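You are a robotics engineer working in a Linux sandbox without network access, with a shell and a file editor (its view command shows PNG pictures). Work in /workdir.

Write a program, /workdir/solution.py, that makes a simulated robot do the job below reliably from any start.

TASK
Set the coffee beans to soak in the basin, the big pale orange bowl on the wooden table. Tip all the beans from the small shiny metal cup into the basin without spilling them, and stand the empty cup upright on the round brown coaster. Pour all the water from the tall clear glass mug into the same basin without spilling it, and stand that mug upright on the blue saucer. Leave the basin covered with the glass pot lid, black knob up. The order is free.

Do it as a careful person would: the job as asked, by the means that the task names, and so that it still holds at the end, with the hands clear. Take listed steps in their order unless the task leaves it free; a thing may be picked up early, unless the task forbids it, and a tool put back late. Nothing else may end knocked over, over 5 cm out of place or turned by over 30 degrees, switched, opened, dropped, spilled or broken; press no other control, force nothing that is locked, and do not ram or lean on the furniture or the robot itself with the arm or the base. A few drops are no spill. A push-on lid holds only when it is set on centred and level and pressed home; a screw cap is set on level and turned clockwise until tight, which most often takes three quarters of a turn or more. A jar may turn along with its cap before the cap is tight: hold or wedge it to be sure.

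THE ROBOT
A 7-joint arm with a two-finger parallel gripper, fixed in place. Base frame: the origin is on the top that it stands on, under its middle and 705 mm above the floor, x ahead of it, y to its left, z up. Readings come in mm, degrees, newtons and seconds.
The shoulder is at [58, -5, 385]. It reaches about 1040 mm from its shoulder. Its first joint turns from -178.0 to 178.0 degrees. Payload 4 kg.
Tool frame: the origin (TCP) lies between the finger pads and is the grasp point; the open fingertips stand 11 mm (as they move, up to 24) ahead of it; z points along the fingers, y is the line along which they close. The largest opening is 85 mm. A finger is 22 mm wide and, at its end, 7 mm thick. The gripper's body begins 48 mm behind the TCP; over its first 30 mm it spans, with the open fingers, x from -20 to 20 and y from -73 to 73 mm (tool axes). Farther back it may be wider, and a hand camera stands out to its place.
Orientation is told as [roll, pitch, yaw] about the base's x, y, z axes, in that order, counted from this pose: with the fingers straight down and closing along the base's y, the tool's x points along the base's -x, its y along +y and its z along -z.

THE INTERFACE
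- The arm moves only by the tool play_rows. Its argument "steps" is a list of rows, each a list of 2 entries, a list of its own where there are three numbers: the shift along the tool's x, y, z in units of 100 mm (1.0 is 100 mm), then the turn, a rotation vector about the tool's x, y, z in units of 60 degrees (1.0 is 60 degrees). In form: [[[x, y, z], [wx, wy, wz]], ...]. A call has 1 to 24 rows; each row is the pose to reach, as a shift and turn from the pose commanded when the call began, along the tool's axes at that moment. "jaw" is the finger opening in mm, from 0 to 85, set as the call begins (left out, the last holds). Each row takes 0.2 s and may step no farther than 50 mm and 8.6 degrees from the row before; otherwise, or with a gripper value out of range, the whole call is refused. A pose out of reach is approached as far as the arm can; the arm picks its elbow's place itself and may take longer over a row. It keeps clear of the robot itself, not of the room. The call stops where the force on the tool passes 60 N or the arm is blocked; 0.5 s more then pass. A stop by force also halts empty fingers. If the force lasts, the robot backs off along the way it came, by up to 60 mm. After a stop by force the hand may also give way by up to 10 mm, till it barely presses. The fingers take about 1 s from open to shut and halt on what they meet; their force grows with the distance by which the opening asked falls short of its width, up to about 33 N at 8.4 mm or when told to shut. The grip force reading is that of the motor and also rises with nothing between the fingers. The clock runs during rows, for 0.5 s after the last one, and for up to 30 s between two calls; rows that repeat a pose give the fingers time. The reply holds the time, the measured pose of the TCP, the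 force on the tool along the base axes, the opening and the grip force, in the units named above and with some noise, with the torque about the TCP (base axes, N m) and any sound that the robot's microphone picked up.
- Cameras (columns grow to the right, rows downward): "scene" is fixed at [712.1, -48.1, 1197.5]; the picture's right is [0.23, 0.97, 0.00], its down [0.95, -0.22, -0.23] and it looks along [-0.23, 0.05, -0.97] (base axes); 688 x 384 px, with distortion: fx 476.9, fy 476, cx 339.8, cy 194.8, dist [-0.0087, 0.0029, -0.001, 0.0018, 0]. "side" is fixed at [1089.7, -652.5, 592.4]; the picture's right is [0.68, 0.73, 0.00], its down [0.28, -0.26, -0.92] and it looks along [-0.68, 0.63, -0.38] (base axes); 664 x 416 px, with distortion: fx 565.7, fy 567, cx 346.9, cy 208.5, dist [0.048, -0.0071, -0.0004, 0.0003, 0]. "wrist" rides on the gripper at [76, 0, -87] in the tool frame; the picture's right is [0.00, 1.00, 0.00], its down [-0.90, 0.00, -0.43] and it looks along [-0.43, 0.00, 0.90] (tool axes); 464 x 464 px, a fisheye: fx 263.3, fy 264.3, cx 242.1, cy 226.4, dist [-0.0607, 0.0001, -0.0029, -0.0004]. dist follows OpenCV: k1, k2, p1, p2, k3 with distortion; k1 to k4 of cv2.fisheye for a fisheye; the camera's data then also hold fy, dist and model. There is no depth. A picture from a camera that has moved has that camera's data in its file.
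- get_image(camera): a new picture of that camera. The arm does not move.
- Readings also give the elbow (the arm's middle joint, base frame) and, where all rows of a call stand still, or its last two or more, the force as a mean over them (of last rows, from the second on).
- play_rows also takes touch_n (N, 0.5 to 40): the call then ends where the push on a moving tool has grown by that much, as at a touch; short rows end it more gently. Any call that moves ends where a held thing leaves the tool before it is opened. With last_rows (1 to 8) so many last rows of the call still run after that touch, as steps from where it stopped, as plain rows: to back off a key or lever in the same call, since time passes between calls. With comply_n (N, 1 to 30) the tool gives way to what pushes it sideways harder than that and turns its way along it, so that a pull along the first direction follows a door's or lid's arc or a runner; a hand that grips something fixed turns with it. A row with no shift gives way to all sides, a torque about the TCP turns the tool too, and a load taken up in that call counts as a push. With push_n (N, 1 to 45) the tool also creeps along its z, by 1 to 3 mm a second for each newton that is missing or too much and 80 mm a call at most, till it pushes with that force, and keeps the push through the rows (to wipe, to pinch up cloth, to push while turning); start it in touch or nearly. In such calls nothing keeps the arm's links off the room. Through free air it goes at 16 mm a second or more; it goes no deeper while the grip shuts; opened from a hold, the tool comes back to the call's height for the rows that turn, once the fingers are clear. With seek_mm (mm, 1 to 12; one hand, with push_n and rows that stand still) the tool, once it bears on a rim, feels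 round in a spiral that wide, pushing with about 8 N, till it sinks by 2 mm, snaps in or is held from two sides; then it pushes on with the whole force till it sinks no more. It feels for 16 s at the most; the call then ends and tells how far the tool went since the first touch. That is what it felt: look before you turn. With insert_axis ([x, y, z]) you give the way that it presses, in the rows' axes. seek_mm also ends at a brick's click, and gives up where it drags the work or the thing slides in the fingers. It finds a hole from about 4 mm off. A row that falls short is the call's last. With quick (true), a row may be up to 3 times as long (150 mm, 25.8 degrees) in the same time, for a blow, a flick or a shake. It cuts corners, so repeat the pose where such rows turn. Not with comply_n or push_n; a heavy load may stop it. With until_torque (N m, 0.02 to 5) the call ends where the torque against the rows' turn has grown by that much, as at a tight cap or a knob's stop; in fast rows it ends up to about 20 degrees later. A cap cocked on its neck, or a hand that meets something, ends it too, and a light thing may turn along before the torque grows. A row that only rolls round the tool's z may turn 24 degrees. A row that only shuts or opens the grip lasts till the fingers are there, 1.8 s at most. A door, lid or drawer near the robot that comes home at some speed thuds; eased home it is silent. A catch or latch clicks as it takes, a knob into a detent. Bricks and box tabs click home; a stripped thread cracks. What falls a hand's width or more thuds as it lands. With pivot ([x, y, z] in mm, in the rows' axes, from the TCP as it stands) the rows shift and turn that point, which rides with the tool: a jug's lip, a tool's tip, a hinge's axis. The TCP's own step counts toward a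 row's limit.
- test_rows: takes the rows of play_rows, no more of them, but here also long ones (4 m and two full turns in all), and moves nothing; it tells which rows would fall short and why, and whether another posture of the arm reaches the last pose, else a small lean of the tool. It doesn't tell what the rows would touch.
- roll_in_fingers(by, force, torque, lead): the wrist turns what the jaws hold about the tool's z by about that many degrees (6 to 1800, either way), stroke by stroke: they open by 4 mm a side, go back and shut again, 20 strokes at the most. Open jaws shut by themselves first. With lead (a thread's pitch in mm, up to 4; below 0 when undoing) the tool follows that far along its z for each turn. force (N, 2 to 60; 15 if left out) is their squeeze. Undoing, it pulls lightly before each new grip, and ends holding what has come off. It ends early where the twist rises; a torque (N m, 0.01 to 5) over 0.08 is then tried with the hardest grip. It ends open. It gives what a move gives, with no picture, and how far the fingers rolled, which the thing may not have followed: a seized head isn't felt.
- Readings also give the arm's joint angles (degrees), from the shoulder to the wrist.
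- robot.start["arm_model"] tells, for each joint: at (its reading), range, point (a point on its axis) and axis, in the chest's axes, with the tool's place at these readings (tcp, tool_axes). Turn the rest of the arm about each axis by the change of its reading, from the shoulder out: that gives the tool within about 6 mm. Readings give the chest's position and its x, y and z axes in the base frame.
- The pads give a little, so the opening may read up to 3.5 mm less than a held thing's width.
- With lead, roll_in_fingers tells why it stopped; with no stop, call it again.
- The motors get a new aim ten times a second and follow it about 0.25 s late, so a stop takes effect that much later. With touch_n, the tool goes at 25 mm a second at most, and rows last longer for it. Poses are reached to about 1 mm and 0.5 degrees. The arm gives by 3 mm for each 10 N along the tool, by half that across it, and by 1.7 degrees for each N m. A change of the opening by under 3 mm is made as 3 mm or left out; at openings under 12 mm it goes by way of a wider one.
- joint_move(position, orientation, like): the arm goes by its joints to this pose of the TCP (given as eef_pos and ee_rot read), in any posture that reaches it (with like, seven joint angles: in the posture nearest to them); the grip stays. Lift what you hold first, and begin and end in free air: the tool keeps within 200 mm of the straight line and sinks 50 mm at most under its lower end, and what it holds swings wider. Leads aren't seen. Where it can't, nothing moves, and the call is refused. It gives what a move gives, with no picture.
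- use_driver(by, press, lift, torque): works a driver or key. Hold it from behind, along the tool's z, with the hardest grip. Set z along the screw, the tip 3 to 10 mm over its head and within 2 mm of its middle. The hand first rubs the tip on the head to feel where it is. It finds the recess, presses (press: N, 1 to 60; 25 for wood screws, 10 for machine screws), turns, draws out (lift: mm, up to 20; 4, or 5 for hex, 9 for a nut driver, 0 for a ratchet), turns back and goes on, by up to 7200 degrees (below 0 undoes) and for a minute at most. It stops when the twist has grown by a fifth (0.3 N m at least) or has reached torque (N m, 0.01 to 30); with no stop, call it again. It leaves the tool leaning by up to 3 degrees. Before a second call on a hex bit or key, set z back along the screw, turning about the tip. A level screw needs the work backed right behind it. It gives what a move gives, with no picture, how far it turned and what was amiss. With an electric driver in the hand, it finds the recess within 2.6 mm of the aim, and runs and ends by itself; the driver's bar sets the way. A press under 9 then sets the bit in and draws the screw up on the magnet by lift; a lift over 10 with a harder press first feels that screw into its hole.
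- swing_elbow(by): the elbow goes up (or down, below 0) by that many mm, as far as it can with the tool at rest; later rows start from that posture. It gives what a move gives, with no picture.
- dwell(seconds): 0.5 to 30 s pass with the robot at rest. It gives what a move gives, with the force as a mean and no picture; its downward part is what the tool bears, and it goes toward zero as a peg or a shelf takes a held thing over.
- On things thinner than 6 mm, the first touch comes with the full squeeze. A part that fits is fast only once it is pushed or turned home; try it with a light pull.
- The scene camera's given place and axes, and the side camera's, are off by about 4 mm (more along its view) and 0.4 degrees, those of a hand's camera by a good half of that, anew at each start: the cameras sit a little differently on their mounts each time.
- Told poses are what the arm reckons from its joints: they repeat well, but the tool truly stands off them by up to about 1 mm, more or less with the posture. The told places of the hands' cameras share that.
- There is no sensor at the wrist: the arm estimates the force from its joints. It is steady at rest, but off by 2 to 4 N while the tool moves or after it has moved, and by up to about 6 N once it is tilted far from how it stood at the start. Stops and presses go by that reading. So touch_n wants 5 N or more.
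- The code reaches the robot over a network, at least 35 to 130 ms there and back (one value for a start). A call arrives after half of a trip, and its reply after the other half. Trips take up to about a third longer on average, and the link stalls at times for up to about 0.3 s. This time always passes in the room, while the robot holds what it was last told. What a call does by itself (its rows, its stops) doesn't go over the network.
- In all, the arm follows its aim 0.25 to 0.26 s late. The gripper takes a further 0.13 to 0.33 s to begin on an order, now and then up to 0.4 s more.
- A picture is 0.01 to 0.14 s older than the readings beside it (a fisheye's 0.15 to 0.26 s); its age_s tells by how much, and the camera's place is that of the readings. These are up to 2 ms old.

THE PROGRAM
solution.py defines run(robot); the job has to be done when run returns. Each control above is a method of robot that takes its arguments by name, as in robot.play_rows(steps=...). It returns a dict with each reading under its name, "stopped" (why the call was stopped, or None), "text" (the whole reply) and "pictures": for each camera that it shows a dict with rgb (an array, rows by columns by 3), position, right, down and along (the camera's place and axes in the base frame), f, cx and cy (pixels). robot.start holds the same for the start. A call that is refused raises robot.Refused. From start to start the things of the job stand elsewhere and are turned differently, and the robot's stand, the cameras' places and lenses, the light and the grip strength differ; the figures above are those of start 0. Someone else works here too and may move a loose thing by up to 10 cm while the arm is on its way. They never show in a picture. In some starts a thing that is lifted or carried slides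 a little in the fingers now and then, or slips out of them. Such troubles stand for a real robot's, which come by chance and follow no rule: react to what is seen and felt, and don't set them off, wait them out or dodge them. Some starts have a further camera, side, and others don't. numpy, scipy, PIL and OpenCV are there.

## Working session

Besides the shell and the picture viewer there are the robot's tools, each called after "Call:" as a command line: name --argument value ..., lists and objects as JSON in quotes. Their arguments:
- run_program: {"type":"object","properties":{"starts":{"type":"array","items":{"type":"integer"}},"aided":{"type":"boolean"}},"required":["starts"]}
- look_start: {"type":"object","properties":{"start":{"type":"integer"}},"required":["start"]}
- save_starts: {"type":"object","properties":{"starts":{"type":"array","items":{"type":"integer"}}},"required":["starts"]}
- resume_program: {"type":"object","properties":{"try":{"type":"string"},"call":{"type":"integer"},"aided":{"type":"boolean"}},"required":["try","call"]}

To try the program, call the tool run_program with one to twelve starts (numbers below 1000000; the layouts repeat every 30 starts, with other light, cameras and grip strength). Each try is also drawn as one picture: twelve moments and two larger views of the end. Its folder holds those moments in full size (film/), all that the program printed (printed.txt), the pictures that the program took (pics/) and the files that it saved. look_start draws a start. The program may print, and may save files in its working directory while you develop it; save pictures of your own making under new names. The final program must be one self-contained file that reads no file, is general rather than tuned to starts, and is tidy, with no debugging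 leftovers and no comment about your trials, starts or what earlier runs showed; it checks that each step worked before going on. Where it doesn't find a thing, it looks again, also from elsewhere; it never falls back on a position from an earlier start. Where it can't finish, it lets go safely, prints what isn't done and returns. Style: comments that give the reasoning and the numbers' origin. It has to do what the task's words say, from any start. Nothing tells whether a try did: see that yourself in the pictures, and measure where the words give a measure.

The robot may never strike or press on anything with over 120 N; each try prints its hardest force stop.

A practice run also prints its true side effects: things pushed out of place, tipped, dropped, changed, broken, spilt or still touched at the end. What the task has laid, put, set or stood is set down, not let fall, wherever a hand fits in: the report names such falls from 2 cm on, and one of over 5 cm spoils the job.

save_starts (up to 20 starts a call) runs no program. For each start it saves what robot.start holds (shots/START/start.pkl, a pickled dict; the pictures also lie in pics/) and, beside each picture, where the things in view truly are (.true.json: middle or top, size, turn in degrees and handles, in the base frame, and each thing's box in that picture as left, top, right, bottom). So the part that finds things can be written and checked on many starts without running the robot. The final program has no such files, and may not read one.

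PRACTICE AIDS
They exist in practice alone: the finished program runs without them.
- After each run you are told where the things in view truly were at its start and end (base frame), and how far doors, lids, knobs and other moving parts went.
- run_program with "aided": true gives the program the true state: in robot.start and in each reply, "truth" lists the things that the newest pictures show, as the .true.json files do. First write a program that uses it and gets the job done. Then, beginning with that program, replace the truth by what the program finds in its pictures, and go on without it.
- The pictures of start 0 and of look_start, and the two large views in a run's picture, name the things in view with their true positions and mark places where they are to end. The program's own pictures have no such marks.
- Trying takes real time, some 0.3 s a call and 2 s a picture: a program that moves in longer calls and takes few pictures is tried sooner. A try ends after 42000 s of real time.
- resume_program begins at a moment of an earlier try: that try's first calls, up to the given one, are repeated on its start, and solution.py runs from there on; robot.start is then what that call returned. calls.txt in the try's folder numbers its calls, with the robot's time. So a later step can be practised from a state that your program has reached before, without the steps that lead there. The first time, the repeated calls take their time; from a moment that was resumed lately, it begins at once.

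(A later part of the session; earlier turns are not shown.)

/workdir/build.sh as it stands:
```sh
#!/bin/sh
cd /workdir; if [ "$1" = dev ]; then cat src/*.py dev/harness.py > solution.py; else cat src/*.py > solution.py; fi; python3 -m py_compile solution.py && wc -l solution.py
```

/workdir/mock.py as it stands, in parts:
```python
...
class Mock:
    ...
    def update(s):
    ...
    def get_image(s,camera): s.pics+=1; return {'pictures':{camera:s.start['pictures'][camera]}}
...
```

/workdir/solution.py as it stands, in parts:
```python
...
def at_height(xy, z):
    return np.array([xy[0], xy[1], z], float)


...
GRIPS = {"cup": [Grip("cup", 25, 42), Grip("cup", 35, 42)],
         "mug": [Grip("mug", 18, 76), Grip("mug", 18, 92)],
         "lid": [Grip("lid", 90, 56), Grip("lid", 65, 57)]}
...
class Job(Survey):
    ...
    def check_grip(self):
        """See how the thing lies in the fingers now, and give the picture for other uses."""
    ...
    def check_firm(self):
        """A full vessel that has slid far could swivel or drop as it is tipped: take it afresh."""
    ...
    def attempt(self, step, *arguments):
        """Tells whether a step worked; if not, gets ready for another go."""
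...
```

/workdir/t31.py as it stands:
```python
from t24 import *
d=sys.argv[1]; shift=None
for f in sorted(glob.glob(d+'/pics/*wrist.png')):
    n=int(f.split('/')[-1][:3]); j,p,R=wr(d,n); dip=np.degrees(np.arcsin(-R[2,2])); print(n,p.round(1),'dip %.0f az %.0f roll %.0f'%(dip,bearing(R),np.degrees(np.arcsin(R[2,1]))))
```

```bash
cd /workdir && ./build.sh && cmp solution.py old/solution_031.py && echo restored; grep -n "" runs/033_start553/printed.txt | sed -n '50,125p' | cut -c1-230
```

```text
1813 solution.py
restored
50:    [41] 104.6 joint <genexpr> [ 465.3 -178.2  295.1] F[-0.9 -1.5 -1.4] gap 85.1 0.1  
51:    [42] 108.9 joint <genexpr> [ 415.8 -637.3  214. ] F[0.2 0.  0.3] gap 85.1 0.0  
52:  search mug locate grasp score 0.87 off [-0.7  1.7] err [1.2 0.9]
53:  handle -92.0 expected -92.0 err 0
54:    [44] 111.3 play_ grasp [ 383.1 -574.4  103.5] F[-0.4 -0.5 -1.2] gap 85.1 0.0  
55:  search mug check_still_there grasp score 0.81 off [ 1.9 -7.3] err [ 3.2 -5.9]
56:    [46] 115.7 play_ close_on [ 420.4 -646.2   75.4] F[-0.4 -0.8 -1.6] gap 85.1 0.0  
57:    [47] 118.3 play_ close_on [ 420.3 -646.    75.7] F[-1.6 -3.5  0. ] gap 76.9 26.3  
58:  shifts [-1.9  0.9  0.8] [11.  -2.6  0. ]
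59:    [48] 122.5 play_ pick_up [ 422.1 -646.3  196.5] F[ 0.5 -0.4 -6.5] gap 76.0 25.2 rel [17.8 -8.5 -1.4] tilt 1 / 0  
60:  fit [1.5 0.  1.6 1. ] dip 18 height 76 ahead 0
61:    [51] 129.6 play_ pour [ 451.3 -377.5  198.7] F[-0.3 -1.9 -5.7] gap 76.0 25.2 rel [18.5 -7.9 -1.7] tilt 0 / 0  
62:    [52] 132.6 play_ confirm [ 401.3 -437.1  229. ] F[ 0.6 -0.9 -5.5] gap 76.0 25.3 rel [18.1 -8.  -1.7] tilt 45 / 45  
63:  fit [ 0.8  2.6 -0.8  0.5] dip 18 height 76 ahead 0
64:  search basin locate confirm score 0.85 off [ 0.8 -0.3] err [1.  0.2]
65:    [54] 137.7 play_ confirm [ 450.9 -377.7  197.9] F[ 0.3 -2.5 -5.8] gap 76.0 25.3 rel [18.9 -8.1 -0.9] tilt 0 / 0  
66:    [55] 141.4 play_ pour [ 463.  -419.1  172.7] F[ 0.9 -2.2 -5.6] gap 76.0 25.2 rel [18.1 -8.1 -1.7] tilt 50 / 50  
67:  fit [0.8 2.  1.6 1.2] dip 18 height 76 ahead 0
68:  search basin check_still_there pour score 0.80 off [3.8 1.4] err [5.4 1.6]
69:    [57] 149.3 play_ pour [ 462.  -413.1  156.4] F[-0.2 -1.9 -5. ] gap 76.0 25.3 rel [18.8 -8.3 -1.4] tilt 85 / 85  
70:    [58] 154.6 play_ pour [ 453.6 -383.4  169. ] F[-0.1 -1.6 -5.7] gap 76.0 25.5 rel [17.9 -8.3 -1. ] tilt 120 / 120  
71:    [59] 156.7 dwell pour [ 453.7 -383.7  169.5] F[-0.2 -1.6 -5.7] gap 76.0 25.9 rel [18.9 -8.4 -0.7] tilt 120 / 120  
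72:  fit [-0.8  2.6  1.1  0.5] dip 18 height 76 ahead 0
73:    [61] 164.5 play_ pour [ 452.3 -378.4  198.9] F[-0.5 -2.  -4.1] gap 76.0 24.9 rel [18.5 -8.  -0.9] tilt 0 / 0  
74:    [63] 168.0 play_ carry_over [ 342.8 -591.7  198.3] F[ 0.6 -0.7 -6.6] gap 76.0 25.3 rel [17.7 -8.2 -1.2] tilt 0 / 0  
75:    [64] 171.4 play_ carry_over [ 128.1 -765.5  195.2] F[-0.2  0.3 -4.4] gap 76.0 25.1 rel [18.5 -8.1 -1.1] tilt 1 / 0  
76:    [65] 174.1 play_ confirm [ 128.3 -614.1  226.8] F[-2.2 -0.5 -5.2] gap 76.0 25.5 rel [18.2 -8.2 -1.4] tilt 45 / 45  
77:  fit [1.2 0.  0.4 0.7] dip 18 height 76 ahead 0
78:  search saucer locate confirm score 0.88 off [-3.5 -0.3] err [1.4 2.2]
79:    [67] 179.4 play_ confirm [ 127.8 -765.3  194.1] F[-0.8  1.  -4.2] gap 76.0 25.4 rel [19.7 -7.8 -2.1] tilt 2 / 0  
80:    [68] 181.3 play_ come_down [ 124.8 -766.2  111. ] F[-0.9  0.8 -4.6] gap 76.0 25.2 rel [19.8 -7.8 -3. ] tilt 2 / 0  
81:  fit [-1.5  0.   0.4  3.7] dip 18 height 76 ahead 0
82:    [70] 187.6 play_ touch_down [ 124.4 -767.    83.7] F[-1.1 -0.7 -3. ] gap 76.0 25.4 rel [20.  -8.4 -2.6] tilt 1 / 0 stopped in row 16: the force on the tool changed by as much as was asked; the commanded po 
83:    [71] 189.9 play_ let_go [ 124.4 -766.6   84.7] F[ 0.  -0.7 -1.4] gap 85.1 0.0  
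84:    [72] 192.3 play_ put_on_target [ 124.7 -685.6  110.2] F[-1.9  1.  -1. ] gap 85.1 0.0  
85:  search saucer locate put_on_target score 0.90 off [1. 0.] err [2.2 1.6]
86:    [74] 194.8 play_ put_on_target [ 124.2 -755.   222.9] F[-1.5  1.2 -0.2] gap 85.1 0.0  
87:  search mug locate put_on_target score 0.92 off [2.7 1.3] err [2.3 4.3]
88:  GRASP [(0.5, 'lid', 65, 57, None, 75), (0.5, 'lid', 65, 57, None, 60)]
89:    [77] 201.2 joint <genexpr> [ 188.6 -619.6  536.2] F[ 0.7 -1.7 -0.9] gap 85.1 0.1  
90:    [78] 206.0 joint <genexpr> [ 141.  -401.   124.5] F[-0.4  0.5 -1. ] gap 85.1 0.1  
91:  search lid locate grasp score 0.89 off [-2.7 -0.6] err [ 1.4 -1.2]
92:    [80] 207.4 play_ grasp [ 142.4 -385.3  134.5] F[-0.6 -0.3  0.8] gap 85.1 0.0  
93:  search lid check_still_there grasp score 0.89 off [-0.5  0.5] err [ 1.6 -0.2]
94:    [82] 211.8 play_ close_on [ 152.  -350.7   56.9] F[-0.8 -1.4 -0.4] gap 85.1 0.0  
95:    [83] 214.5 play_ close_on [ 152.2 -350.8   57.3] F[ 0.  -1.8  0.6] gap 41.6 26.2  
96:  shifts [-1.9  0.9  0.8] [11.  -2.6  0. ]
97:    [84] 218.7 play_ pick_up [ 151.7 -350.7  178. ] F[-0.7 -1.4 -3.6] gap 41.6 26.7 rel [  0.8  -0.2 -29. ] tilt 0 / 0  
98:    [87] 221.7 play_ carry_over [ 436.4 -316.3  178.2] F[-0.7 -1.8 -4. ] gap 41.6 27.0 rel [  0.2   0.4 -29.2] tilt 0 / 0  
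99:  search basin locate confirm score 0.77 off [-0.3 -0.6] err [ 1.3 -0.4]
100:    [89] 223.1 play_ come_down [ 435.9 -315.5  173.6] F[-1.4 -1.9 -4.2] gap 41.6 26.9 rel [  0.5  -0.  -29.6] tilt 0 / 0  
101:    [91] 227.0 play_ touch_down [ 436.  -315.8  143.2] F[ 0.2 -0.9 -3.1] gap 41.6 26.8 rel [  0.8   0.2 -29.2] tilt 0 / 0 stopped in row 16: the force on the tool changed by as much as was asked; the commanded po 
102:    [92] 229.6 play_ let_go [ 436.2 -315.8  143.2] F[ 0.5 -1.5 -0.8] gap 85.1 0.0  
103:    [93] 231.7 play_ put_on_target [ 426.7 -350.7  221. ] F[-1.2 -0.4 -0.7] gap 85.1 0.2  
104:    [94] 232.9 play_ put_on_target [ 422.3 -365.5  210.3] F[-0.4  0.   0.2] gap 85.1 0.1  
105:  search lid locate put_on_target score 0.91 off [ 0.8 -1. ] err [ 0.8 -1.7]
106:    [96] 238.0 joint <genexpr> [  80.3 -741.8  319.3] F[ 0.4 -0.6 -1. ] gap 85.1 0.2  
107:  search mug locate inspect score 0.89 off [ 3.6 -2.3] err [ 4.6 -1. ]
108:  handle -120.0 expected -120.0 err -4
109:END sim 238.0 calls 98 real 3072 cpu 45
```

```bash
cd /workdir && grep -n "" runs/033_start547/printed.txt | sed -n '50,135p' | cut -c1-230
```

```text
50:    [41] 104.7 joint <genexpr> [ 340.6 -321.3  298.6] F[0.3 0.7 0. ] gap 85.0 0.1  
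51:    [42] 107.8 joint <genexpr> [ 375.  -735.1  214.4] F[-0.4 -1.  -0.7] gap 85.0 0.0  
52:  search mug locate grasp score 0.88 off [-0.7 -2. ] err [ 1.5 -1.1]
53:  handle 88.0 expected 88.0 err 0
54:    [44] 109.6 play_ grasp [ 328.9 -707.8  196.8] F[ 0.8 -0.8 -0.1] gap 85.0 0.0  
55:  search mug check_still_there grasp score 0.70 off [-2.5  2.4] err [-2.5  2.5]
56:    [46] 114.0 play_ close_on [ 382.7 -742.1  142. ] F[ 0.1 -1.6 -0.8] gap 85.0 0.1  
57:    [47] 116.6 play_ close_on [ 382.7 -742.3  142.8] F[-0.4  2.   1.8] gap 79.2 39.9  
58:  shifts [ 1.5 -0.6 -2.3] [ -0.3 -12.5   0. ]
59:    [48] 120.6 play_ turn_mug [ 382.8 -742.1  143. ] F[ 0.9 -0.3 -4.5] gap 79.2 39.9 rel [ -8.7  14.8 -68. ] tilt 0 / 0  
60:    [49] 122.3 play_ touch_down [ 382.9 -742.1  143. ] F[-0.3 -0.5 -0.2] gap 79.2 40.4 rel [ -8.8  14.7 -67.9] tilt 0 / 0 stopped in row 5: the force on the tool changed by as much as was asked; the commanded pos 
61:    [50] 124.7 play_ let_go [ 382.5 -742.9  142.9] F[-0.3 -1.7 -1. ] gap 85.0 0.1  
62:    [51] 127.3 play_ turn_mug [ 385.1 -730.4  214.9] F[ 0.1 -0.1  1.2] gap 85.0 0.1  
63:  GRASP [(3.5, 'mug', 18, 76, 50.0, -32), (3.8, 'mug', 18, 92, 50.0, -32)]
64:    [52] 138.4 joint <genexpr> [ 351.5 -873.6  526.5] F[ 2.3 -3.5 -1.8] gap 85.0 0.0  
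65:    [53] 145.2 joint <genexpr> [ 372.9 -735.6  215.3] F[0.1 0.7 0.1] gap 85.0 0.1  
66:  search mug locate grasp score 0.88 off [-0.5 -1.6] err [ 2.3 -0.9]
67:  handle 18.0 expected 18.0 err 0
68:    [55] 147.5 play_ grasp [ 313.2 -701.2  101.9] F[ 1.  -0.3 -0.4] gap 85.0 0.1  
69:  search mug check_still_there grasp score 0.76 off [ 4.6 -2. ] err [ 6.1 -2.3]
70:    [57] 151.9 play_ close_on [ 382.  -742.1   75.6] F[ 0.8 -1.9 -1.6] gap 85.0 0.1  
71:    [58] 154.5 play_ close_on [ 381.7 -742.2   76. ] F[ 0.7 -1.2 -1.6] gap 76.4 40.2  
72:  shifts [ 1.5 -0.6 -2.3] [ -0.3 -12.5   0. ]
73:    [59] 158.7 play_ pick_up [ 382.2 -743.9  196. ] F[ 1.7 -2.2 -4.6] gap 76.4 39.7 rel [12.4 13.6 -1.1] tilt 1 / 0  
74:  fit [ 2.2  1.1 -1.5  1.7] dip 18 height 76 ahead 0
75:    [62] 166.7 play_ pour [ 534.6 -351.9  199.1] F[ 1.5 -3.4 -7. ] gap 76.4 39.5 rel [13.5 12.9 -1. ] tilt 0 / 0  
76:    [63] 170.1 play_ confirm [ 543.1 -272.3  228.2] F[-0.4  0.7 -5. ] gap 76.4 39.6 rel [13.8 13.2 -0.7] tilt 44 / 45  
77:  fit [ 1.5 -0.6 -3.2  1.2] dip 18 height 76 ahead 0
78:  search basin locate confirm score 0.76 off [-0.4 -2.8] err [ 0.6 -2. ]
79:    [65] 175.2 play_ confirm [ 534.3 -352.1  199.3] F[-0.4 -0.7 -5.7] gap 76.0 40.0 rel [14.1 13.5 -2.2] tilt 4 / 0  
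80:    [66] 178.8 play_ pour [ 572.6 -332.8  172.6] F[-0.6  0.5 -6.3] gap 76.0 39.6 rel [15.1 13.2 -1. ] tilt 46 / 50  
81:  fit [-2.2 -0.6 -4.8  6. ] dip 18 height 76 ahead 0
82:  search basin check_still_there pour score 0.76 off [-1.   0.1] err [ 0.4 -2. ]
83:    [68] 185.6 play_ pour [ 573.2 -331.1  141.1] F[-1.3  0.9 -4.9] gap 76.0 39.4 rel [14.9 14.  -0.7] tilt 71 / 75  
84:    [69] 189.9 play_ pour [ 562.  -337.6  149. ] F[ 0.4 -0.5 -3.6] gap 76.0 39.0 rel [14.3 14.2 -0.8] tilt 96 / 100  
85:    [70] 194.1 play_ pour [ 537.9 -350.9  170.7] F[ 1.4 -1.1 -4.2] gap 76.0 39.3 rel [13.7 14.8 -0.5] tilt 122 / 126  
86:    [71] 196.2 dwell pour [ 538.  -350.9  170.8] F[ 1.3 -1.1 -4.2] gap 76.0 39.3 rel [13.6 14.8 -0.4] tilt 122 / 126  
87:  fit [-1.9 -0.9 -0.4  0.5] dip 24 height 77 ahead -2
88:    [73] 206.1 play_ pour [ 538.2 -352.1  199.8] F[ 1.  -2.4 -5.5] gap 76.0 39.7 rel [14.2 13.6 -1.3] tilt 2 / 6  
89:    [75] 210.3 play_ carry_over [ 185.4 -659.6  197.6] F[ 1.1 -1.5 -4.6] gap 76.0 39.4 rel [14.2 13.1 -4.2] tilt 2 / 6  
90:    [76] 213.1 play_ confirm [ 294.1 -598.6  226.9] F[-0.6  0.5 -3. ] gap 76.0 39.6 rel [14.3 13.4 -4.5] tilt 46 / 51  
91:  fit [-2.7  0.6 -0.5  1.2] dip 24 height 77 ahead -2
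92:  search saucer locate confirm score 0.93 off [ 2.2 -2.6] err [-0.1 -2.1]
93:    [78] 220.6 play_ confirm [ 185.7 -659.2  197. ] F[ 0.7 -1.8 -5.6] gap 76.0 39.9 rel [14.8 13.  -4.5] tilt 2 / 6  
94:    [79] 222.7 play_ come_down [ 188.4 -663.   111.1] F[ 2.6 -1.3 -5. ] gap 76.0 40.0 rel [13.9 13.  -4.7] tilt 2 / 6  
95:  fit [-1.5  0.6  0.4  0. ] dip 24 height 77 ahead -2
96:    [81] 230.7 play_ touch_down [ 188.6 -662.5   86.2] F[ 0.6 -1.9 -3.3] gap 76.0 39.6 rel [14.3 13.1 -3.7] tilt 2 / 6 stopped in row 15: the force on the tool changed by as much as was asked; the commanded po 
97:    [82] TRUTH mug moved during play_rows [193.0, -681.0, 81.0] -> [194.0, -679.0, 80.0] yaw -69.0 -69.0 tilt 0
98:    [82] 233.1 play_ let_go [ 188.9 -662.2   86.5] F[ 1.2 -0.8  1.3] gap 85.0 0.2  
99:    [83] 235.3 play_ put_on_target [ 228.2 -594.4  120.5] F[ 0.9 -1.  -1.9] gap 85.0 0.2  
100:  search saucer locate put_on_target score 0.86 off [2.5 0.9] err [ 3.2 -1.6]
101:    [85] 237.9 play_ put_on_target [ 193.2 -654.9  225.2] F[ 1.8 -0.9 -0.6] gap 85.0 0.0  
102:  search mug locate put_on_target score 0.89 off [-0.5  3.5] err [ 0.1 -0.3]
103:  GRASP [(0.6, 'lid', 65, 57, None, 45), (0.6, 'lid', 65, 57, None, 60)]
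104:    [88] 243.4 joint <genexpr> [ 296.7 -665.8  444.5] F[ 0.9 -2.3 -0.6] gap 85.0 0.0  
105:    [89] 247.6 joint <genexpr> [ 113.7 -387.3  124.7] F[ 0.6 -0.8  0.2] gap 85.0 0.2  
106:  search lid locate grasp score 0.90 off [-2.6 -1.3] err [-2.1 -1.8]
107:    [91] 249.0 play_ grasp [ 123.6 -376.8  134.5] F[0.5 0.8 0.2] gap 85.0 0.0  
108:  search lid check_still_there grasp score 0.91 off [-0.1  0.5] err [-1.3 -1.2]
109:    [93] 253.4 play_ close_on [ 148.4 -351.2   56.9] F[-0.9  0.1 -1.4] gap 85.0 0.1  
110:    [94] 256.4 play_ close_on [ 149.  -351.7   57. ] F[-2.2  0.6  1.8] gap 41.3 40.7  
111:  shifts [ 1.5 -0.6 -2.3] [ -0.3 -12.5   0. ]
112:    [95] 260.6 play_ pick_up [ 148.4 -351.8  177.3] F[-0.8 -0.2 -3.9] gap 41.3 40.0 rel [  1.7   0.8 -28.3] tilt 0 / 0  
113:    [98] 264.2 play_ carry_over [ 480.3 -387.2  180. ] F[ 0.5 -1.  -3.5] gap 41.3 40.7 rel [  1.2   0.4 -29. ] tilt 0 / 0  
114:  search basin locate confirm score 0.73 off [-2.8 -0.7] err [-1.4 -2.7]
115:    [100] 265.7 play_ come_down [ 480.  -385.4  172.8] F[-0.5 -0.3 -3.5] gap 41.3 41.2 rel [  1.6   0.4 -28.8] tilt 0 / 0  
116:    [102] 269.8 play_ touch_down [ 480.7 -385.6  143.2] F[-0.5  0.9 -4.9] gap 41.3 40.3 rel [  1.3   0.9 -29.2] tilt 0 / 0 stopped in row 17: the force on the tool changed by as much as was asked; the commanded po 
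117:    [103] 272.6 play_ let_go [ 480.2 -385.5  142.8] F[ 1.3  0.4 -0.1] gap 85.0 0.0  
118:    [104] 274.7 play_ put_on_target [ 455.4 -411.1  220.7] F[ 0.6 -0.6 -0.8] gap 85.0 0.0  
119:    [105] 276.0 play_ put_on_target [ 442.8 -423.1  210.7] F[0.7 0.2 0.1] gap 85.0 0.1  
120:  search lid locate put_on_target score 0.89 off [-1.1 -1.9] err [-2.7 -3.6]
121:    [107] 278.6 joint <genexpr> [ 137.9 -663.1  318.9] F[-0.1  0.   0.1] gap 85.0 0.2  
122:  search mug locate inspect score 0.79 off [-7.9 -0. ] err [-4.7 -2.1]
123:  handle -68.0 expected -70.0 err 1
124:END sim 278.6 calls 109 real 1172 cpu 48
```

```bash
cd /workdir && cat dev/resume531c.py; python3 t31.py runs/032_start553 | sed -n 10,30p; sed -n 1,206p src/50_survey.py
```

```text
_init2=Job.__init__
def _i2(self,robot):
    _init2(self,robot); self.wrist_shift=np.array([-3.,1.4,4.4]); self.scene_shift=np.array([-2.7,-9.5,0])
    self.where.update(cup=at_height(self.arm.p,0),coaster=np.array([388.,82,0]),basin=np.array([458.,-390,0]),mug=np.array([406.,-613,0]),saucer=np.array([212.,-696,0]),lid=np.array([150.,-350,0])); self.missing.clear(); self.handle=-54.
    self.held=self.taken=GRIPS['cup'][1]
Job.__init__=_i2
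def _run(robot):
    job=Job(robot)
    def first(): job.check_grip(); job.check_firm()
    job.attempt(first)
    any(job.attempt(job.errand,'cup') for _ in range(4))
    print('dropped',job.dropped)
    job.dropped.setdefault('cup',np.array([516.,40,0])); job.attempt(job.gather_beans); print('left',job.strays)
40 [475.2  69.8 194.3] dip 80 az 255 roll -0
44 [454.8  -4.6  79.3] dip 35 az 255 roll -0
49 [474.3  62.3  98.4] dip 35 az 255 roll -0
51 [457.7   7.  142.9] dip 45 az 255 roll 0
56 [ 416.7 -637.6  215.2] dip 45 az -62 roll -0
59 [ 384.2 -576.1  103.2] dip 18 az -62 roll -0
64 [ 422.8 -647.8  198. ] dip 18 az -62 roll -0
67 [ 424.7 -652.9  159.1] dip 18 az -62 roll 0
69 [ 425.9 -655.9  176.1] dip 4 az -62 roll -0
72 [ 429.5 -662.6  164.3] dip 4 az -62 roll -0
80 [ 416.4 -636.4  215.2] dip 45 az -62 roll -0
88 [ 414.8 -628.4  320.1] dip 65 az -60 roll -0
92 [ 428.6 -671.6  215.7] dip 45 az -28 roll 0
94 [ 368.8 -641.6  103.4] dip 18 az -28 roll -0
99 [ 440.4 -677.4  197.3] dip 18 az -28 roll -0
104 [ 312.6 -348.8  228.9] dip 63 az 15 roll -0
108 [ 334.2 -345.8  173.7] dip 68 az 15 roll 0
113 [ 369.6 -335.9  170.2] dip 42 az 15 roll 0
119 [ 128.1 -613.6  231.2] dip 63 az 270 roll 0
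122 [ 125.9 -768.7  112.2] dip 18 az -90 roll -0
127 [ 125.7 -687.8  110.1] dip 18 az 270 roll -0


# ----------------------------------------------------------------------------------------------
# Knowing where things are. The fixed camera finds them to within about 25 mm; before anything is
# touched or poured into, the wrist camera measures its place to within about 4.
# ----------------------------------------------------------------------------------------------

LIKELY, SURE = 0.4, 0.7  # search scores: worth a closer look, and beyond doubt
NEARBY = 125  # a thing is first sought this far round its last place, as it may be moved by 100
REACH = 1040
SLACK = 30  # a plan holds for a thing that proves to stand up to this far from where it was thought


class Survey:
    def __init__(self, robot):
        self.robot = robot
        self.where = {}  # name -> the middle of the thing's foot
        self.planner = Planner(Kinematics(robot.start), self.where)
        self.arm = Arm(robot, self.planner)
        self.base = at_height(self.planner.kin.shoulder, 0)
        self.missing = set(SIZE)  # to be sought all over the table
        self.unsure = set()  # to be confirmed from high above before the hand goes low
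        self.rough = set()  # placed by the scene camera alone
        self.refuted = []  # (name, place) where a look from above found nothing
        self.given_up = []  # a thing's name for each whole search that did not find it
        self.handle = None  # azimuth of the mug's handle
        self.mouth = []  # if the cup lies on its side, the azimuths that its mouth may point to
        self.held = None  # the Grip on what is in the hand
        self.emptied = set()
        # Corrections to the cameras' told places, in the base frame and in the tool frame.
        self.scene_shift, self.wrist_shift = np.zeros(3), np.zeros(3)

    def wrist_picture(self):
        arm, data = self.arm, self.robot.get_image(camera="wrist")["pictures"]["wrist"]
        picture = Picture(data, arm.R @ self.wrist_shift)
        parts = gripper_parts(arm.gap)
        if self.held and self.held.name == "cup":
            parts.append(self.held.in_tool(cylinder_points((0, 0), 35, (0, 72))))
        picture.hide(arm.p + part @ arm.R.T for part in parts)
        return picture

    def scene_picture(self):
        data = self.robot.get_image(camera="scene")["pictures"]["scene"]
        picture = Picture(data, self.scene_shift)
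        tcp, tool, joints, _ = (a[0] for a in self.planner.kin.forward(self.arm.q[None]))
        hand = ball_points(np.c_[place_balls(HAND, tcp, tool), HAND[:, 3] + 6])
        links = [at_height(joints[0], PLATE_TOP), *joints[[1, 3, 5]]]
        links = ball_points(np.c_[links, np.full(4, LINK_RADIUS + 7)])
        picture.hide([*hand, *(np.vstack(links[i:i + 2]) for i in range(3)),
                      cylinder_points(POSTS[0], 36, (PLATE_TOP, 1000))])
        return picture

    def standing(self):
        """The things that are known to stand on the table or on one another."""
        return sorted(self.where.keys() - self.missing - {self.held and self.held.name})

    def search(self, name, picture, middle, reach=NEARBY, mark=None):
        """The best match within reach of a place, as (score, place)."""
        search = Search(picture, middle, reach + SIZE[name][0] + 22, whole=reach > NEARBY)
        m, score = getattr(search, mark or ("empty_" + name if name in self.emptied else name))()
        score[(distance(m.xy, middle) > reach) | (distance(m.xy, self.base) > REACH)] = 0
        for other in self.standing():
            place = self.where[other]
            on_top = TARGET.get(other) == name and place[2] > 0
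            if other not in (name, TARGET.get(name)) and not on_top:  # two things share no place
                score[distance(m.xy, place) < SIZE[name][0] + SIZE[other][0] - 30] = 0
        if name in self.missing:
            for place in (place for other, place in self.refuted if other == name):
                score[distance(m.xy, place) < 40] *= 0.5
        best, xy = m.peaks(score, 1)[0]
        return best, at_height(xy, middle[2])

    def locate(self, name, picture):
        """Measure a thing's place in a wrist picture; tells whether the thing is there."""
        score, place = self.search(name, picture, self.where[name])
        if name == "cup" and name in self.emptied and self.locate_fallen_cup(picture, score):
            return True
        near = distance(place, self.where[name]) < SLACK
        least = LIKELY if near else SURE
        if name == "mug":  # wood or other glass can pass for it; from above it scores about 0.85
            least = 0.6 if name in self.emptied else 0.74
        if score < least:
            return False
        place = refine(picture, name, place)
        if name == "cup" and name in self.rough and near and not self.scene_shift.any():
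            # The scene camera's error is much the same all over the table, and the cup shows best.
            self.scene_shift = place - self.where[name]
            for other in self.rough:
                self.where[other] = self.where[other] + self.scene_shift
        self.where[name] = place
        self.rough.discard(name)
        return True

    def locate_fallen_cup(self, picture, upright_score):
        """Tells whether the cup lies on its side; it then scores about 0.7, standing up to 0.5."""
        score, place = self.search("cup", picture, self.where["cup"], mark="fallen_cup")
        if score < max(upright_score, 0.55):
            self.mouth = []
            return False
        self.where["cup"], axis = fallen_cup_pose(picture, at_height(place, 0))
        self.mouth = [end + wrap(2 * (axis - end)) / 2 for end in self.mouth or (axis, axis + 180)]
        return True

    def lost(self, name):
        self.missing.add(name)
        return Setback(f"the {name} is not where it was")

    def moved(self, name):
        if name == "mug":  # its handle may point another way now
            self.unsure.add(name)
        return Setback(f"the {name} has been moved")

    def notice_moves(self, picture):
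        """Follow what the scene camera plainly shows elsewhere; the empty mug is too faint."""
        for name in self.standing():
            if name != "mug" or name not in self.emptied:
                score, place = self.search(name, picture, self.where[name])
                plain = score > (0.5 if name == "mug" else SURE)
                if plain and distance(place, self.where[name]) > 40:  # beyond this camera's error
                    self.where[name] = place
                    self.rough.add(name)
                    self.unsure.add(name)

    def seek_missing(self, picture, middle, reach, least_score):
        """The plainest things come first, as they rule out places for the others."""
        for name in ("saucer", "lid", "cup", "basin", "coaster", "mug"):
            if name in self.missing:
                matches = [self.search(name, picture, middle, reach)]
                if name in self.where and self.where[name][2] > 0:  # it may still be on its target
                    matches.append(self.search(name, picture, self.where[name]))
                if name == "cup" and name in self.emptied:
                    matches.append(self.search(name, picture, middle, reach, "fallen_cup"))
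                score, place = max(matches, key=lambda match: match[0])
                if score > least_score * (0.62 if name == "mug" else 1):  # glass shows faintly
                    self.where[name] = place
                    self.missing.discard(name)
                    if not picture.fisheye:
                        self.rough.add(name)
                    if name == "mug" or name in self.emptied or score < SURE:
                        self.unsure.add(name)

    def views(self):
        """Ever more laborious looks, as the arguments of seek_missing."""
        arm, pictures = self.arm, [self.scene_picture()]
        self.notice_moves(pictures[0])
        yield pictures[0], self.base, REACH, SURE
        for angle in (45, -90):  # the arm may hide a thing, so it swings aside, high over all
            arm.rise(CLUTTER_TOP + 100)
            turns = turn(UP, np.linspace(0, angle, 10))
            way = Path(self.base + turns @ (arm.p - self.base), turns @ arm.R)
            load = ([self.held.name], self.held.balls()) if self.held else ()
            if np.isfinite(self.planner.follow(arm.q, way, *load)[1][0]):
                arm.go(way)
                pictures.append(self.scene_picture())
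                yield pictures[-1], self.base, REACH, SURE
        for picture in 2 * pictures:
            yield picture, self.base, REACH, LIKELY
        table = azimuth(np.mean([pictures[0].position, *self.where.values()], 0) - self.base)
        for angle, reach in itertools.product((0, 35, 70, -35, -70), (380, 720)):
            spot = self.base + reach * heading(table + angle)
            if not self.held and self.hover(spot):
                yield self.wrist_picture(), spot, 300, SURE

    def survey(self, needed):
        """Bring all places up to date, and go on looking till the needed things are found."""
        for view in self.views():
            self.seek_missing(*view)
            if not self.held:
                for name in sorted(self.unsure & needed - self.missing):
                    self.inspect(name)
            if not self.missing & needed:
                return
            if all(self.given_up.count(name) >= 3 for name in self.missing & needed):
                break  # after three whole searches in vain, a glance has to do
        self.given_up += self.missing & needed
        raise Setback("not found: " + ", ".join(sorted(self.missing)))

    def hover(self, place):
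        """Put the wrist camera high over a place, if the arm can."""
        options = self.planner.overviews(place, self.arm.q)
        return any(self.arm.travel(posture) for _, posture in options)

    def inspect(self, name):
        """Confirm or refute a thing from high above, and see which way the mug's handle points."""
        for _ in range(2):
            place = self.where[name]
            if not self.hover(place):
                break
            picture = self.wrist_picture()
            if not self.locate(name, picture):
                break
            if distance(place, self.where[name]) < 45:  # else the view is too slanting
                if name == "mug":
                    self.handle = handle_direction(picture, self.where[name], self.handle)
                self.unsure.discard(name)
                return
        self.unsure.discard(name)
        self.missing.add(name)
        self.refuted.append((name, self.where[name]))

    def beans_near(self, place, reach):
        """Beans that lie on the table round a place, seen from where the hand is."""
        picture = self.wrist_picture()
        picture.hide(cylinder_points((x, y), radius + 4, (0, top))
                     for x, y, radius, top in self.planner.posts(self.missing))
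        return stray_beans(picture, place, reach)
```

```bash
cd /workdir && cat > dev/resume553.py <<'EOF'
_init2=Job.__init__
def _i2(self,robot):
    _init2(self,robot); self.wrist_shift=np.array([-1.9,0.9,0.8]); self.scene_shift=np.array([11.,-2.6,0])
    self.where.update(cup=np.array([454.,-4,6]),coaster=np.array([454.,-4,0]),basin=np.array([434.,-316,0]),mug=at_height(self.arm.p,0),saucer=np.array([123.,-768,0]),lid=np.array([150.,-350,0])); self.missing.clear(); self.handle=-92.
    self.emptied.add('cup')
    self.held=self.taken=replace(GRIPS['mug'][0],handle=-30.)
Job.__init__=_i2
def _run(robot):
    job=Job(robot)
    def show(w):
        o=robot.get_image(camera='side') if 'side' in robot.start.get('pictures',{}) else robot.get_image(camera='wrist')
        t=robot.T.get('mug'); print('   SHOW',w,job.arm.p,t and (t['centre'],t['tilt'],t['foot_top_z'],t['yaw']),job.held)
    show('start')
    def first(): job.check_grip(); show('checked'); job.check_firm()
    job.attempt(first); show('end')
EOF
cat src/*.py dev/harness.py dev/resume553.py > solution.py && python3 -m py_compile solution.py
```

```text
(no output)
```

Call:
resume_program --try "032_start553" --call 48 --aided true

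```text
start 553: the program ran to its end; ended at 139 s after 10 calls; force stops 0; side effects: none; picture: runs/034_start553/film.png
truly, at the start (base frame, mm): cup of coffee beans middle [406.0, -118.0, 35.0], turned -2.0 degrees; popcorn bowl middle [434.0, -316.0, 43.0], turned -119.0 degrees; cork coaster middle [454.0, -4.0, 3.0], turned 40.0 degrees; glass mug middle [419.0, -667.0, 75.0], turned -92.0 degrees; saucer middle [123.0, -768.0, 8.0], turned -122.0 degrees; glass pot lid middle [150.0, -350.0, 28.0], turned -90.0 degrees
truly, at the end (base frame, mm): cup of coffee beans middle [454.0, -5.0, 41.0], turned 18.0 degrees; popcorn bowl middle [434.0, -316.0, 43.0], turned -119.0 degrees; cork coaster middle [454.0, -4.0, 3.0], turned 40.0 degrees; glass mug middle [443.0, -708.0, 75.0], turned -88.0 degrees; saucer middle [123.0, -768.0, 8.0], turned -122.0 degrees; glass pot lid middle [150.0, -350.0, 28.0], turned -90.0 degrees
truly, parts that move: coffee mill drawer slides from 0 (shut) to 75 (open) mm: 0 at the start, 0 to 0 on the way, 0 at the end
   SHOW start [ 421.8 -647.5  196.8] ([420.0, -661.0, 115.0], 1, [39.0, 192.0], -88.0) Grip(name='mug', dip=18, height=76, handle=-30.0, ahead=0.0)
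  fit [-49.5   0.    5.5 -13.7] dip 18 height 76 ahead 0
   SHOW checked [ 421.8 -647.5  196.8] ([420.0, -661.0, 115.0], 1, [39.0, 192.0], -88.0) Grip(name='mug', dip=np.float64(4.300000000000001), height=np.float64(127.92625386602164), handle=-30.0, ahead=np.float64(15.750767763591625))
    [4] 126.8 play_ come_down [ 429.2 -662.8  161.9] F[-0.2 -1.   0.3] gap 77.6 26.2 rel [ 10.8  -7.7 -81.8] tilt 14 / 14  
  fit [-0.8  0.6  0.   0. ] dip 4 height 128 ahead 16
    [6] 131.7 play_ touch_down [ 429.4 -663.2  161.8] F[ 1.2 -2.3 -2. ] gap 77.6 26.4 rel [  9.5  -7.7 -81.7] tilt 14 / 14 stopped in row 5: the force on the tool changed by as much as was asked; the commanded pos 
    [7] TRUTH mug moved during play_rows [436.0, -693.0, 85.0] -> [443.0, -708.0, 75.0] yaw -89.0 -88.0 tilt 0
    [7] 134.2 play_ let_go [ 429.1 -661.8  161.6] F[-0.2 -1.3 -0.4] gap 85.1 0.1  
    [8] 137.9 play_ stand [ 415.8 -637.3  248.7] F[ 0.5 -0.2 -1.8] gap 85.1 0.1  
Setback: the mug has slid in the fingers.
    [9] 139.1 play_ rise [ 415.3 -637.4  260. ] F[ 0.   0.5 -0.3] gap 85.1 0.1  
   SHOW end [ 415.3 -637.4  260. ] ([443.0, -708.0, 75.0], 0, [0.0, 150.0], -88.0) None
END sim 139.1 calls 10 real 142 cpu 6
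```

```bash
cd /workdir && ./build.sh && cmp solution.py old/solution_031.py; grep -l fit_rim t*.py; ls -lt t*.py | head -20; nproc; ls runs/*/log.json | wc -l; ls runs/034_start553/pics
```

```text
1813 solution.py
t11.py
t13.py
t24.py
t25.py
t29.py
t30.py
t32.py
t46.py
-rw-r--r-- 1 agent agent 1176 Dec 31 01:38 t46.py
-rw-r--r-- 1 agent agent  964 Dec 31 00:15 t16.py
-rw-r--r-- 1 agent agent  608 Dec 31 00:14 t45.py
-rw-r--r-- 1 agent agent 1818 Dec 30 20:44 t44.py
-rw-r--r-- 1 agent agent 1338 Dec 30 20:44 t43.py
-rw-r--r-- 1 agent agent  770 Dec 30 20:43 t42.py
-rw-r--r-- 1 agent agent  636 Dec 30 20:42 t41.py
-rw-r--r-- 1 agent agent 1851 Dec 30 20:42 t40.py
-rw-r--r-- 1 agent agent 1187 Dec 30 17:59 t29.py
-rw-r--r-- 1 agent agent  827 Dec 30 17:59 t37.py
-rw-r--r-- 1 agent agent  916 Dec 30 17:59 t36.py
-rw-r--r-- 1 agent agent  801 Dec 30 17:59 t35.py
-rw-r--r-- 1 agent agent 1853 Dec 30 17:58 t34.py
-rw-r--r-- 1 agent agent 3738 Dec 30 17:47 t33.py
-rw-r--r-- 1 agent agent 1014 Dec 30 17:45 t32.py
-rw-r--r-- 1 agent agent  274 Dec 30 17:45 t31.py
-rw-r--r-- 1 agent agent  505 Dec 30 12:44 t30.py
-rw-r--r-- 1 agent agent 1371 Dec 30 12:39 t28.py
-rw-r--r-- 1 agent agent 1106 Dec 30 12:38 t27.py
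-rw-r--r-- 1 agent agent 2971 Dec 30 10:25 t26.py
2
66
065_wrist.json
065_wrist.png
066_wrist.json
066_wrist.png
067_wrist.json
067_wrist.png
070_wrist.json
070_wrist.png
077_wrist.json
077_wrist.png
```

```bash
cd /workdir && for f in $(grep -l fit_rim t*.py | tail -4); do echo "=== $f"; cat $f; done; cat src/40_vision.py
```

```text
=== t29.py
from t24 import *
ns={}; exec(open('old/solution_021.py').read(),ns)
def err(e,g,o):
    t=e['truth'][g.name]; A=hand_axes(0,g.dip+o[3]); top=SIZE[g.name][1]; rim=g.in_tool(top*UP)+o[:3]
    c=e['p']+e['R']@(rim+(-top/2*UP+(19.5*heading(g.handle) if g.name=='mug' else 0))@A); tilt=np.degrees(np.arccos((e['R']@A[2])[2]))
    d=(c-t['centre'])@e['R']; return np.hypot(d[0],d[2]),abs(tilt-t['tilt'])
name,part=sys.argv[1],int(sys.argv[2])
L=[e for e in load('0*') if e['cam']=='wrist' and e.get('held') and e['held'][0]==name and 'shift' in e and name in e.get('seen',[]) and e['held'][2]<130 and e['who'][1]=='check_grip']
print(len(L),flush=True); E=[]
for e in L[part::2]:
    g=grip(e); pic=picture(e); H=Path(e['p'],e['R']); t=time.process_time()
    first=min(GRIPS[name],key=lambda f:abs(f.height-g.height)+abs(f.dip-g.dip)*(name=='cup'))
    a=fit_rim(pic,H,[g,first],2); t=time.process_time()-t; b=ns['fit_rim'](pic,H,g,2); ea,eb=err(e,g,a),err(e,g,b); E.append([*ea,*eb,t])
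    if max(ea[0],eb[0])>6 or max(ea[1],eb[1])>6: print(tag(e),e['who'][2],'g %.0f %.0f %.0f'%(g.dip,g.height,g.ahead),'new',a,np.array(ea),'old',b,np.array(eb),flush=True)
print(np.mean(E,0),np.max(E,0))
=== t30.py
from t24 import *
d='runs/021_start452'; rng=np.random.default_rng(0); g0=Grip('mug',18,76)
j,p,R=wr(d,71); shift=np.array([2.6,-1.4,-2.3])
for k in range(10):
    s=shift+rng.normal(0,.6,3); R2=R@turn([0,1,0],rng.normal(0,.4))
    print(fit_rim(Picture(j,R@s),Path(p,R2),[g0,g0],2),end=' ',flush=True)
bad=g0.after_slide([-20.7,1.5,19.8],-22.2); print(); print(bad)
for n in (71,79,88,94,148):
    j,p,R=wr(d,n); r=fit_rim(Picture(j,R@shift),Path(p,R),[bad,g0],2); print(n,r,bad.after_slide(r[:3],r[3]))
=== t32.py
from t24 import *
def calib(d):
    for f in sorted(glob.glob(d+'/pics/*wrist.png'))[:12]:
        j,p,R=wr(d,int(f.split('/')[-1][:3]))
        if abs(p[2]-42)<3:
            dip=np.degrees(np.arcsin(-R[2,2])); return -fit_rim(Picture(j),Path(p,R),[Grip('cup',round(dip/5)*5,42)],8)[:3]
if __name__=='__main__':
  ims=[]
  for d,ns in (('runs/023_start497',(90,95,99,104,110,114,122,129)),('runs/023_start501',(68,73,77,82,88,92,100,107))):
    shift=calib(d); print(d,shift); g=g0=Grip('mug',18,76)
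    for n in ns:
        j,p,R=wr(d,n); pic=Picture(j,R@shift); r=fit_rim(pic,Path(p,R),[g,g0],2); sw=r[3]*(abs(r[3])>5)
        if sw or np.linalg.norm(r[:3])>4: g=g.after_slide(r[:3],sw)
        print(n,r,'dip %.0f h %.0f ahead %.0f'%(g.dip,g.height,g.ahead),flush=True)
        if n in ns[5:7]:
            im=cv2.resize(np.ascontiguousarray(j['rgb'][...,::-1]),None,fx=2,fy=2,interpolation=cv2.INTER_CUBIC); draw(im,pic,p,R,g,(0,0,255)); ims.append(im[100:800,:])
  cv2.imwrite('v/t.png',mont(ims,2,928,700))
=== t46.py
import sys, json, numpy as np, cv2
from PIL import Image
exec(open('old/solution_031.py').read())
def load(f):
    d=json.load(open(f.replace('.png','.json'))); d['rgb']=np.array(Image.open(f).convert('RGB')); return d
def hand(d):
    C=np.array([d['right'],d['down'],d['along']]).T
    T=np.array([[0,1,0],[-0.90,0,-0.43],[-0.43,0,0.90]]).T; T/=np.linalg.norm(T,axis=0)
    R=Rotation.from_matrix(C@T.T).as_matrix(); return Path(np.array(d['position'])-R@CAMERA,R)
taken=Grip('mug',18,76,-30.); held=taken; ims=[]
for n in (64,67,69,72):
    d=load('runs/032_start553/pics/%03d_wrist.png'%n); P=Picture(d); h=hand(d)
    *shift,sw=fit_rim(P,h,[held,taken],2); raw=held.after_slide(shift,sw); print(n,np.round(shift,1),round(sw,1),raw)
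    im=cv2.resize(P.rgb,None,fx=2,fy=2,interpolation=cv2.INTER_CUBIC); plain=im.copy()
    for u,v in 2*P.project(h.p[0]+raw.in_tool(cylinder_points((0,0),37.5,[150]))@h.R[0].T): cv2.circle(im,(int(u+.5),int(v+.5)),2,(0,255,0),-1)
    ims.append(np.vstack([plain[440:820,270:690],im[440:820,270:690]]))
    sw*=abs(sw)>5
    if sw or np.linalg.norm(shift)>4: held=held.after_slide(shift,sw)
Image.fromarray(np.hstack(ims)).save('v/t.png')


# ----------------------------------------------------------------------------------------------
# Seeing. Everything in the job is round and of known size, so a picture is redrawn as a map of a
# level plane, where a thing's outline at that height is a true circle, and searched for circles.
# ----------------------------------------------------------------------------------------------

def ball_points(balls):
    """Points on the surfaces of balls (x, y, z, radius): array[ball, point, 3]."""
    ways = np.array([w for w in itertools.product((-1, 0, 1), repeat=3) if any(w)], float)
    ways /= np.linalg.norm(ways, axis=1, keepdims=True)
    balls = np.asarray(balls, float)
    return balls[:, None, :3] + balls[:, None, 3:] * ways


def box_points(x, y, z):
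    return np.array(list(itertools.product(*(np.linspace(*span, 5) for span in (x, y, z)))))


def cylinder_points(xy, radius, heights):
    return np.vstack([at_height(xy, z) + radius * heading(np.arange(0, 360, 10)) for z in heights])


def gripper_parts(gap):
    """Convex parts of the gripper as the wrist camera sees it, as points in the tool frame."""
    half = gap / 2
    ahead = 13 * np.sqrt(max(1 - (gap / 85) ** 2, 0))  # closing fingers also move forward
    parts = [box_points((-20, 20), (-24, 24), (-100, -59))]
    pad = box_points((-12, 12), (half - 1, half + 12), (-28 + ahead, 14 + ahead))
    knuckle = box_points((-19, 19), (half - 1, half + 28), (-52 + ahead, -37 + ahead))
    root = box_points((-19, 19), (6, 70), (-95, -84))
    for mirror in ([1, 1, 1], [1, -1, 1]):
        parts += [pad * mirror, np.vstack([knuckle, root]) * mirror]
    return parts


def logarithm(rgb):
    """In logarithms, brightness and colour cast are mere offsets; 25 tames the dark's noise."""
    return np.log(rgb.astype(np.float32) + 25)


def edges(log, faint):
    """Direction of the edge at each pixel as a doubled angle, in full from `faint` on.

    Doubling makes light and dark edges alike, as a glass rim is both by turns.
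    """
    smooth = cv2.GaussianBlur(log, (0, 0), 0.7)
    gx, gy = (cv2.Sobel(smooth, -1, *order) / 8 for order in ((1, 0), (0, 1)))
    # Differences in hue count double: wood grain is mostly one of brightness.
    gx, gy = (2 * g - g.mean(-1, keepdims=True) for g in (gx, gy))
    xx, yy, xy = (cv2.GaussianBlur((a * b).mean(-1), (0, 0), 0.7)
                  for a, b in ((gx, gx), (gy, gy), (gx, gy)))
    power = xx + yy + faint**2
    return (xx - yy) / power, 2 * xy / power


class Picture:
    def __init__(self, data, shift=(0, 0, 0)):
        self.rgb, self.lens = np.ascontiguousarray(data["rgb"], np.uint8), data
        self.position = np.array(data["position"], float) + shift
        self.axes = np.array([data["right"], data["down"], data["along"]], float)
        self.fisheye = data.get("model") == "fisheye"
        self.clear = np.ones(self.rgb.shape[:2], np.uint8)  # 0 where something hides the table
        if self.fisheye:  # its corners are black beyond about 250 pixels from the middle
            v, u = np.indices(self.clear.shape)
            self.clear[np.hypot(u - data["cx"], v - data["cy"]) > 0.95 * data["f"]] = 0

    def project(self, points):
        """Pixels of points in the base frame; far outside the picture if behind the camera."""
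        q = (np.asarray(points, float) - self.position) @ self.axes.T
        lens, d = self.lens, np.r_[self.lens.get("dist", []), np.zeros(5)]
        if self.fisheye:
            r = np.hypot(q[..., 0], q[..., 1]) + 1e-9
            theta = np.minimum(np.arctan2(r, q[..., 2]), 1.3)
            t = theta**2
            scale = theta * (1 + t * (d[0] + t * (d[1] + t * (d[2] + t * d[3])))) / r
            x, y = q[..., 0] * scale, q[..., 1] * scale
        else:
            x, y = (q[..., i] / np.maximum(q[..., 2], 1) for i in (0, 1))
            r2 = np.minimum(x * x + y * y, 3)
            scale = 1 + r2 * (d[0] + r2 * (d[1] + r2 * d[4]))
            tx, ty = np.clip(x, -2, 2), np.clip(y, -2, 2)
            x = x * scale + 2 * d[2] * tx * ty + d[3] * (r2 + 2 * tx * tx)
            y = y * scale + 2 * d[3] * tx * ty + d[2] * (r2 + 2 * ty * ty)
        pixels = [lens["f"] * x + lens["cx"], lens.get("fy", lens["f"]) * y + lens["cy"]]
        return np.clip(np.stack(pixels, -1), -2e4, 2e4).astype(np.float32)

    def hide(self, parts):
        """Leave out what these convex parts, each given by points, cover in the picture."""
        for points in parts:
            hull = cv2.convexHull(self.project(points).round().astype(np.int32))
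            cv2.fillConvexPoly(self.clear, hull, 0)

    def sample(self, points):
        """Colours at an array[rows, columns, 3] of points, and whether each is in clear view."""
        uv = self.project(points)
        colours = cv2.remap(self.rgb, uv, None, cv2.INTER_CUBIC, borderMode=cv2.BORDER_REPLICATE)
        return colours, cv2.remap(self.clear, uv, None, cv2.INTER_NEAREST) > 0

    def grain(self, point):
        """Size of a pixel at this point, in mm."""
        return np.linalg.norm(point - self.position) / self.lens["f"]


class Map:
    """A square of the level plane at height z, with `cell` mm to a pixel."""

    def __init__(self, picture, middle, half, z, cell):
        n = int(np.ceil(half / cell))
        self.cell, self.origin = cell, np.asarray(middle[:2], float) - n * cell
        y, x = np.indices((2 * n + 1, 2 * n + 1)) * cell
        self.xy = self.origin + np.stack([x, y], -1)
        rgb, clear = picture.sample(np.dstack([self.xy, np.full(x.shape, z)]))
        self.clear = ndimage.binary_erosion(clear, iterations=2).astype(np.float32)
        self.log = logarithm(rgb)
        red, green, blue = np.moveaxis(self.log, -1, 0)
        self.light, self.blue = self.log.mean(-1), blue - red
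        self.green = green - (red + blue) / 2

    def read(self, values, xy):
        pixels = ((xy - self.origin) / self.cell).astype(np.float32)
        return cv2.remap(values, pixels, None, cv2.INTER_LINEAR)

    def correlate(self, values, kernel):
        return cv2.filter2D(values * self.clear, -1, kernel.astype(np.float32),
                            borderType=cv2.BORDER_CONSTANT)

    def polar(self, radius):
        n = int(radius / self.cell) + 4
        y, x = (np.indices((2 * n + 1, 2 * n + 1)) - n) * self.cell
        return np.hypot(x, y), np.arctan2(y, x)

    def mean(self, values, inner, outer):
        """Mean of the values over a band round each pixel."""
        r, _ = self.polar(outer)
        band = (r >= inner) & (r <= outer)
        return self.correlate(values, band) / np.maximum(self.correlate(np.float32(1), band), 1)

    def circle(self, radius, width, faint=0.015):
        """How well a circle round each pixel runs along edges (up to 1), and how much is in view.

        Straight grain adds as much as it takes away round a circle, so bare wood scores about 0.
        """
        r, angle = self.polar(radius + 2 * width)
        ring = np.exp(-0.5 * ((r - radius) / max(width, 0.6 * self.cell)) ** 2)
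        ring /= ring.sum()
        c, s = edges(self.log, faint)
        seen = self.correlate(np.float32(1), ring)
        total = (self.correlate(c, ring * np.cos(2 * angle))
                 + self.correlate(s, ring * np.sin(2 * angle)))
        return total / np.maximum(seen, 0.5), seen

    def oblong(self, length, width, angles):
        """For each angle, how well an oblong with stripes along it fits round each pixel."""
        r, direction = self.polar(np.hypot(length, width) / 2 + 4)
        c, s = edges(self.log, 0.015)
        scores = []
        for a in np.radians(angles):
            u, v = np.abs(r * np.cos(direction - a)), np.abs(r * np.sin(direction - a))
            across = c * np.float32(np.cos(2 * a)) + s * np.float32(np.sin(2 * a))
            ends = np.exp(-0.5 * ((u - length / 2) / 2) ** 2) * (v < width / 2 - 6)
            sides = np.exp(-0.5 * ((v - width / 2) / 2) ** 2) * (u < length / 2 - 4)
            inside = (u < length / 2 - 4) & (v < width / 2)
            fits = [self.correlate(sign * across, part / part.sum())
                    for sign, part in ((1, ends), (-1, sides), (-1, inside))]
            scores.append(np.cbrt(np.maximum(fits, 0).prod(0)))
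        return np.array(scores)

    def peaks(self, score, count, apart=40):
        """The highest peaks as (score, xy), each placed between pixels by a parabola."""
        score, found = score.copy(), []
        for _ in range(count):
            row, col = np.unravel_index(score[1:-1, 1:-1].argmax(), np.subtract(score.shape, 2))
            patch = score[row:row + 3, col:col + 3]
            shift = [np.clip((c - a) / max(4 * b - 2 * a - 2 * c, 1e-9), -0.5, 0.5)
                     for a, b, c in (patch[1], patch[:, 1])]
            xy = self.xy[row + 1, col + 1] + self.cell * np.array(shift)
            found.append((float(patch[1, 1]), xy))
            score[np.linalg.norm(self.xy - xy, axis=-1) < apart] = -1
        return found
```

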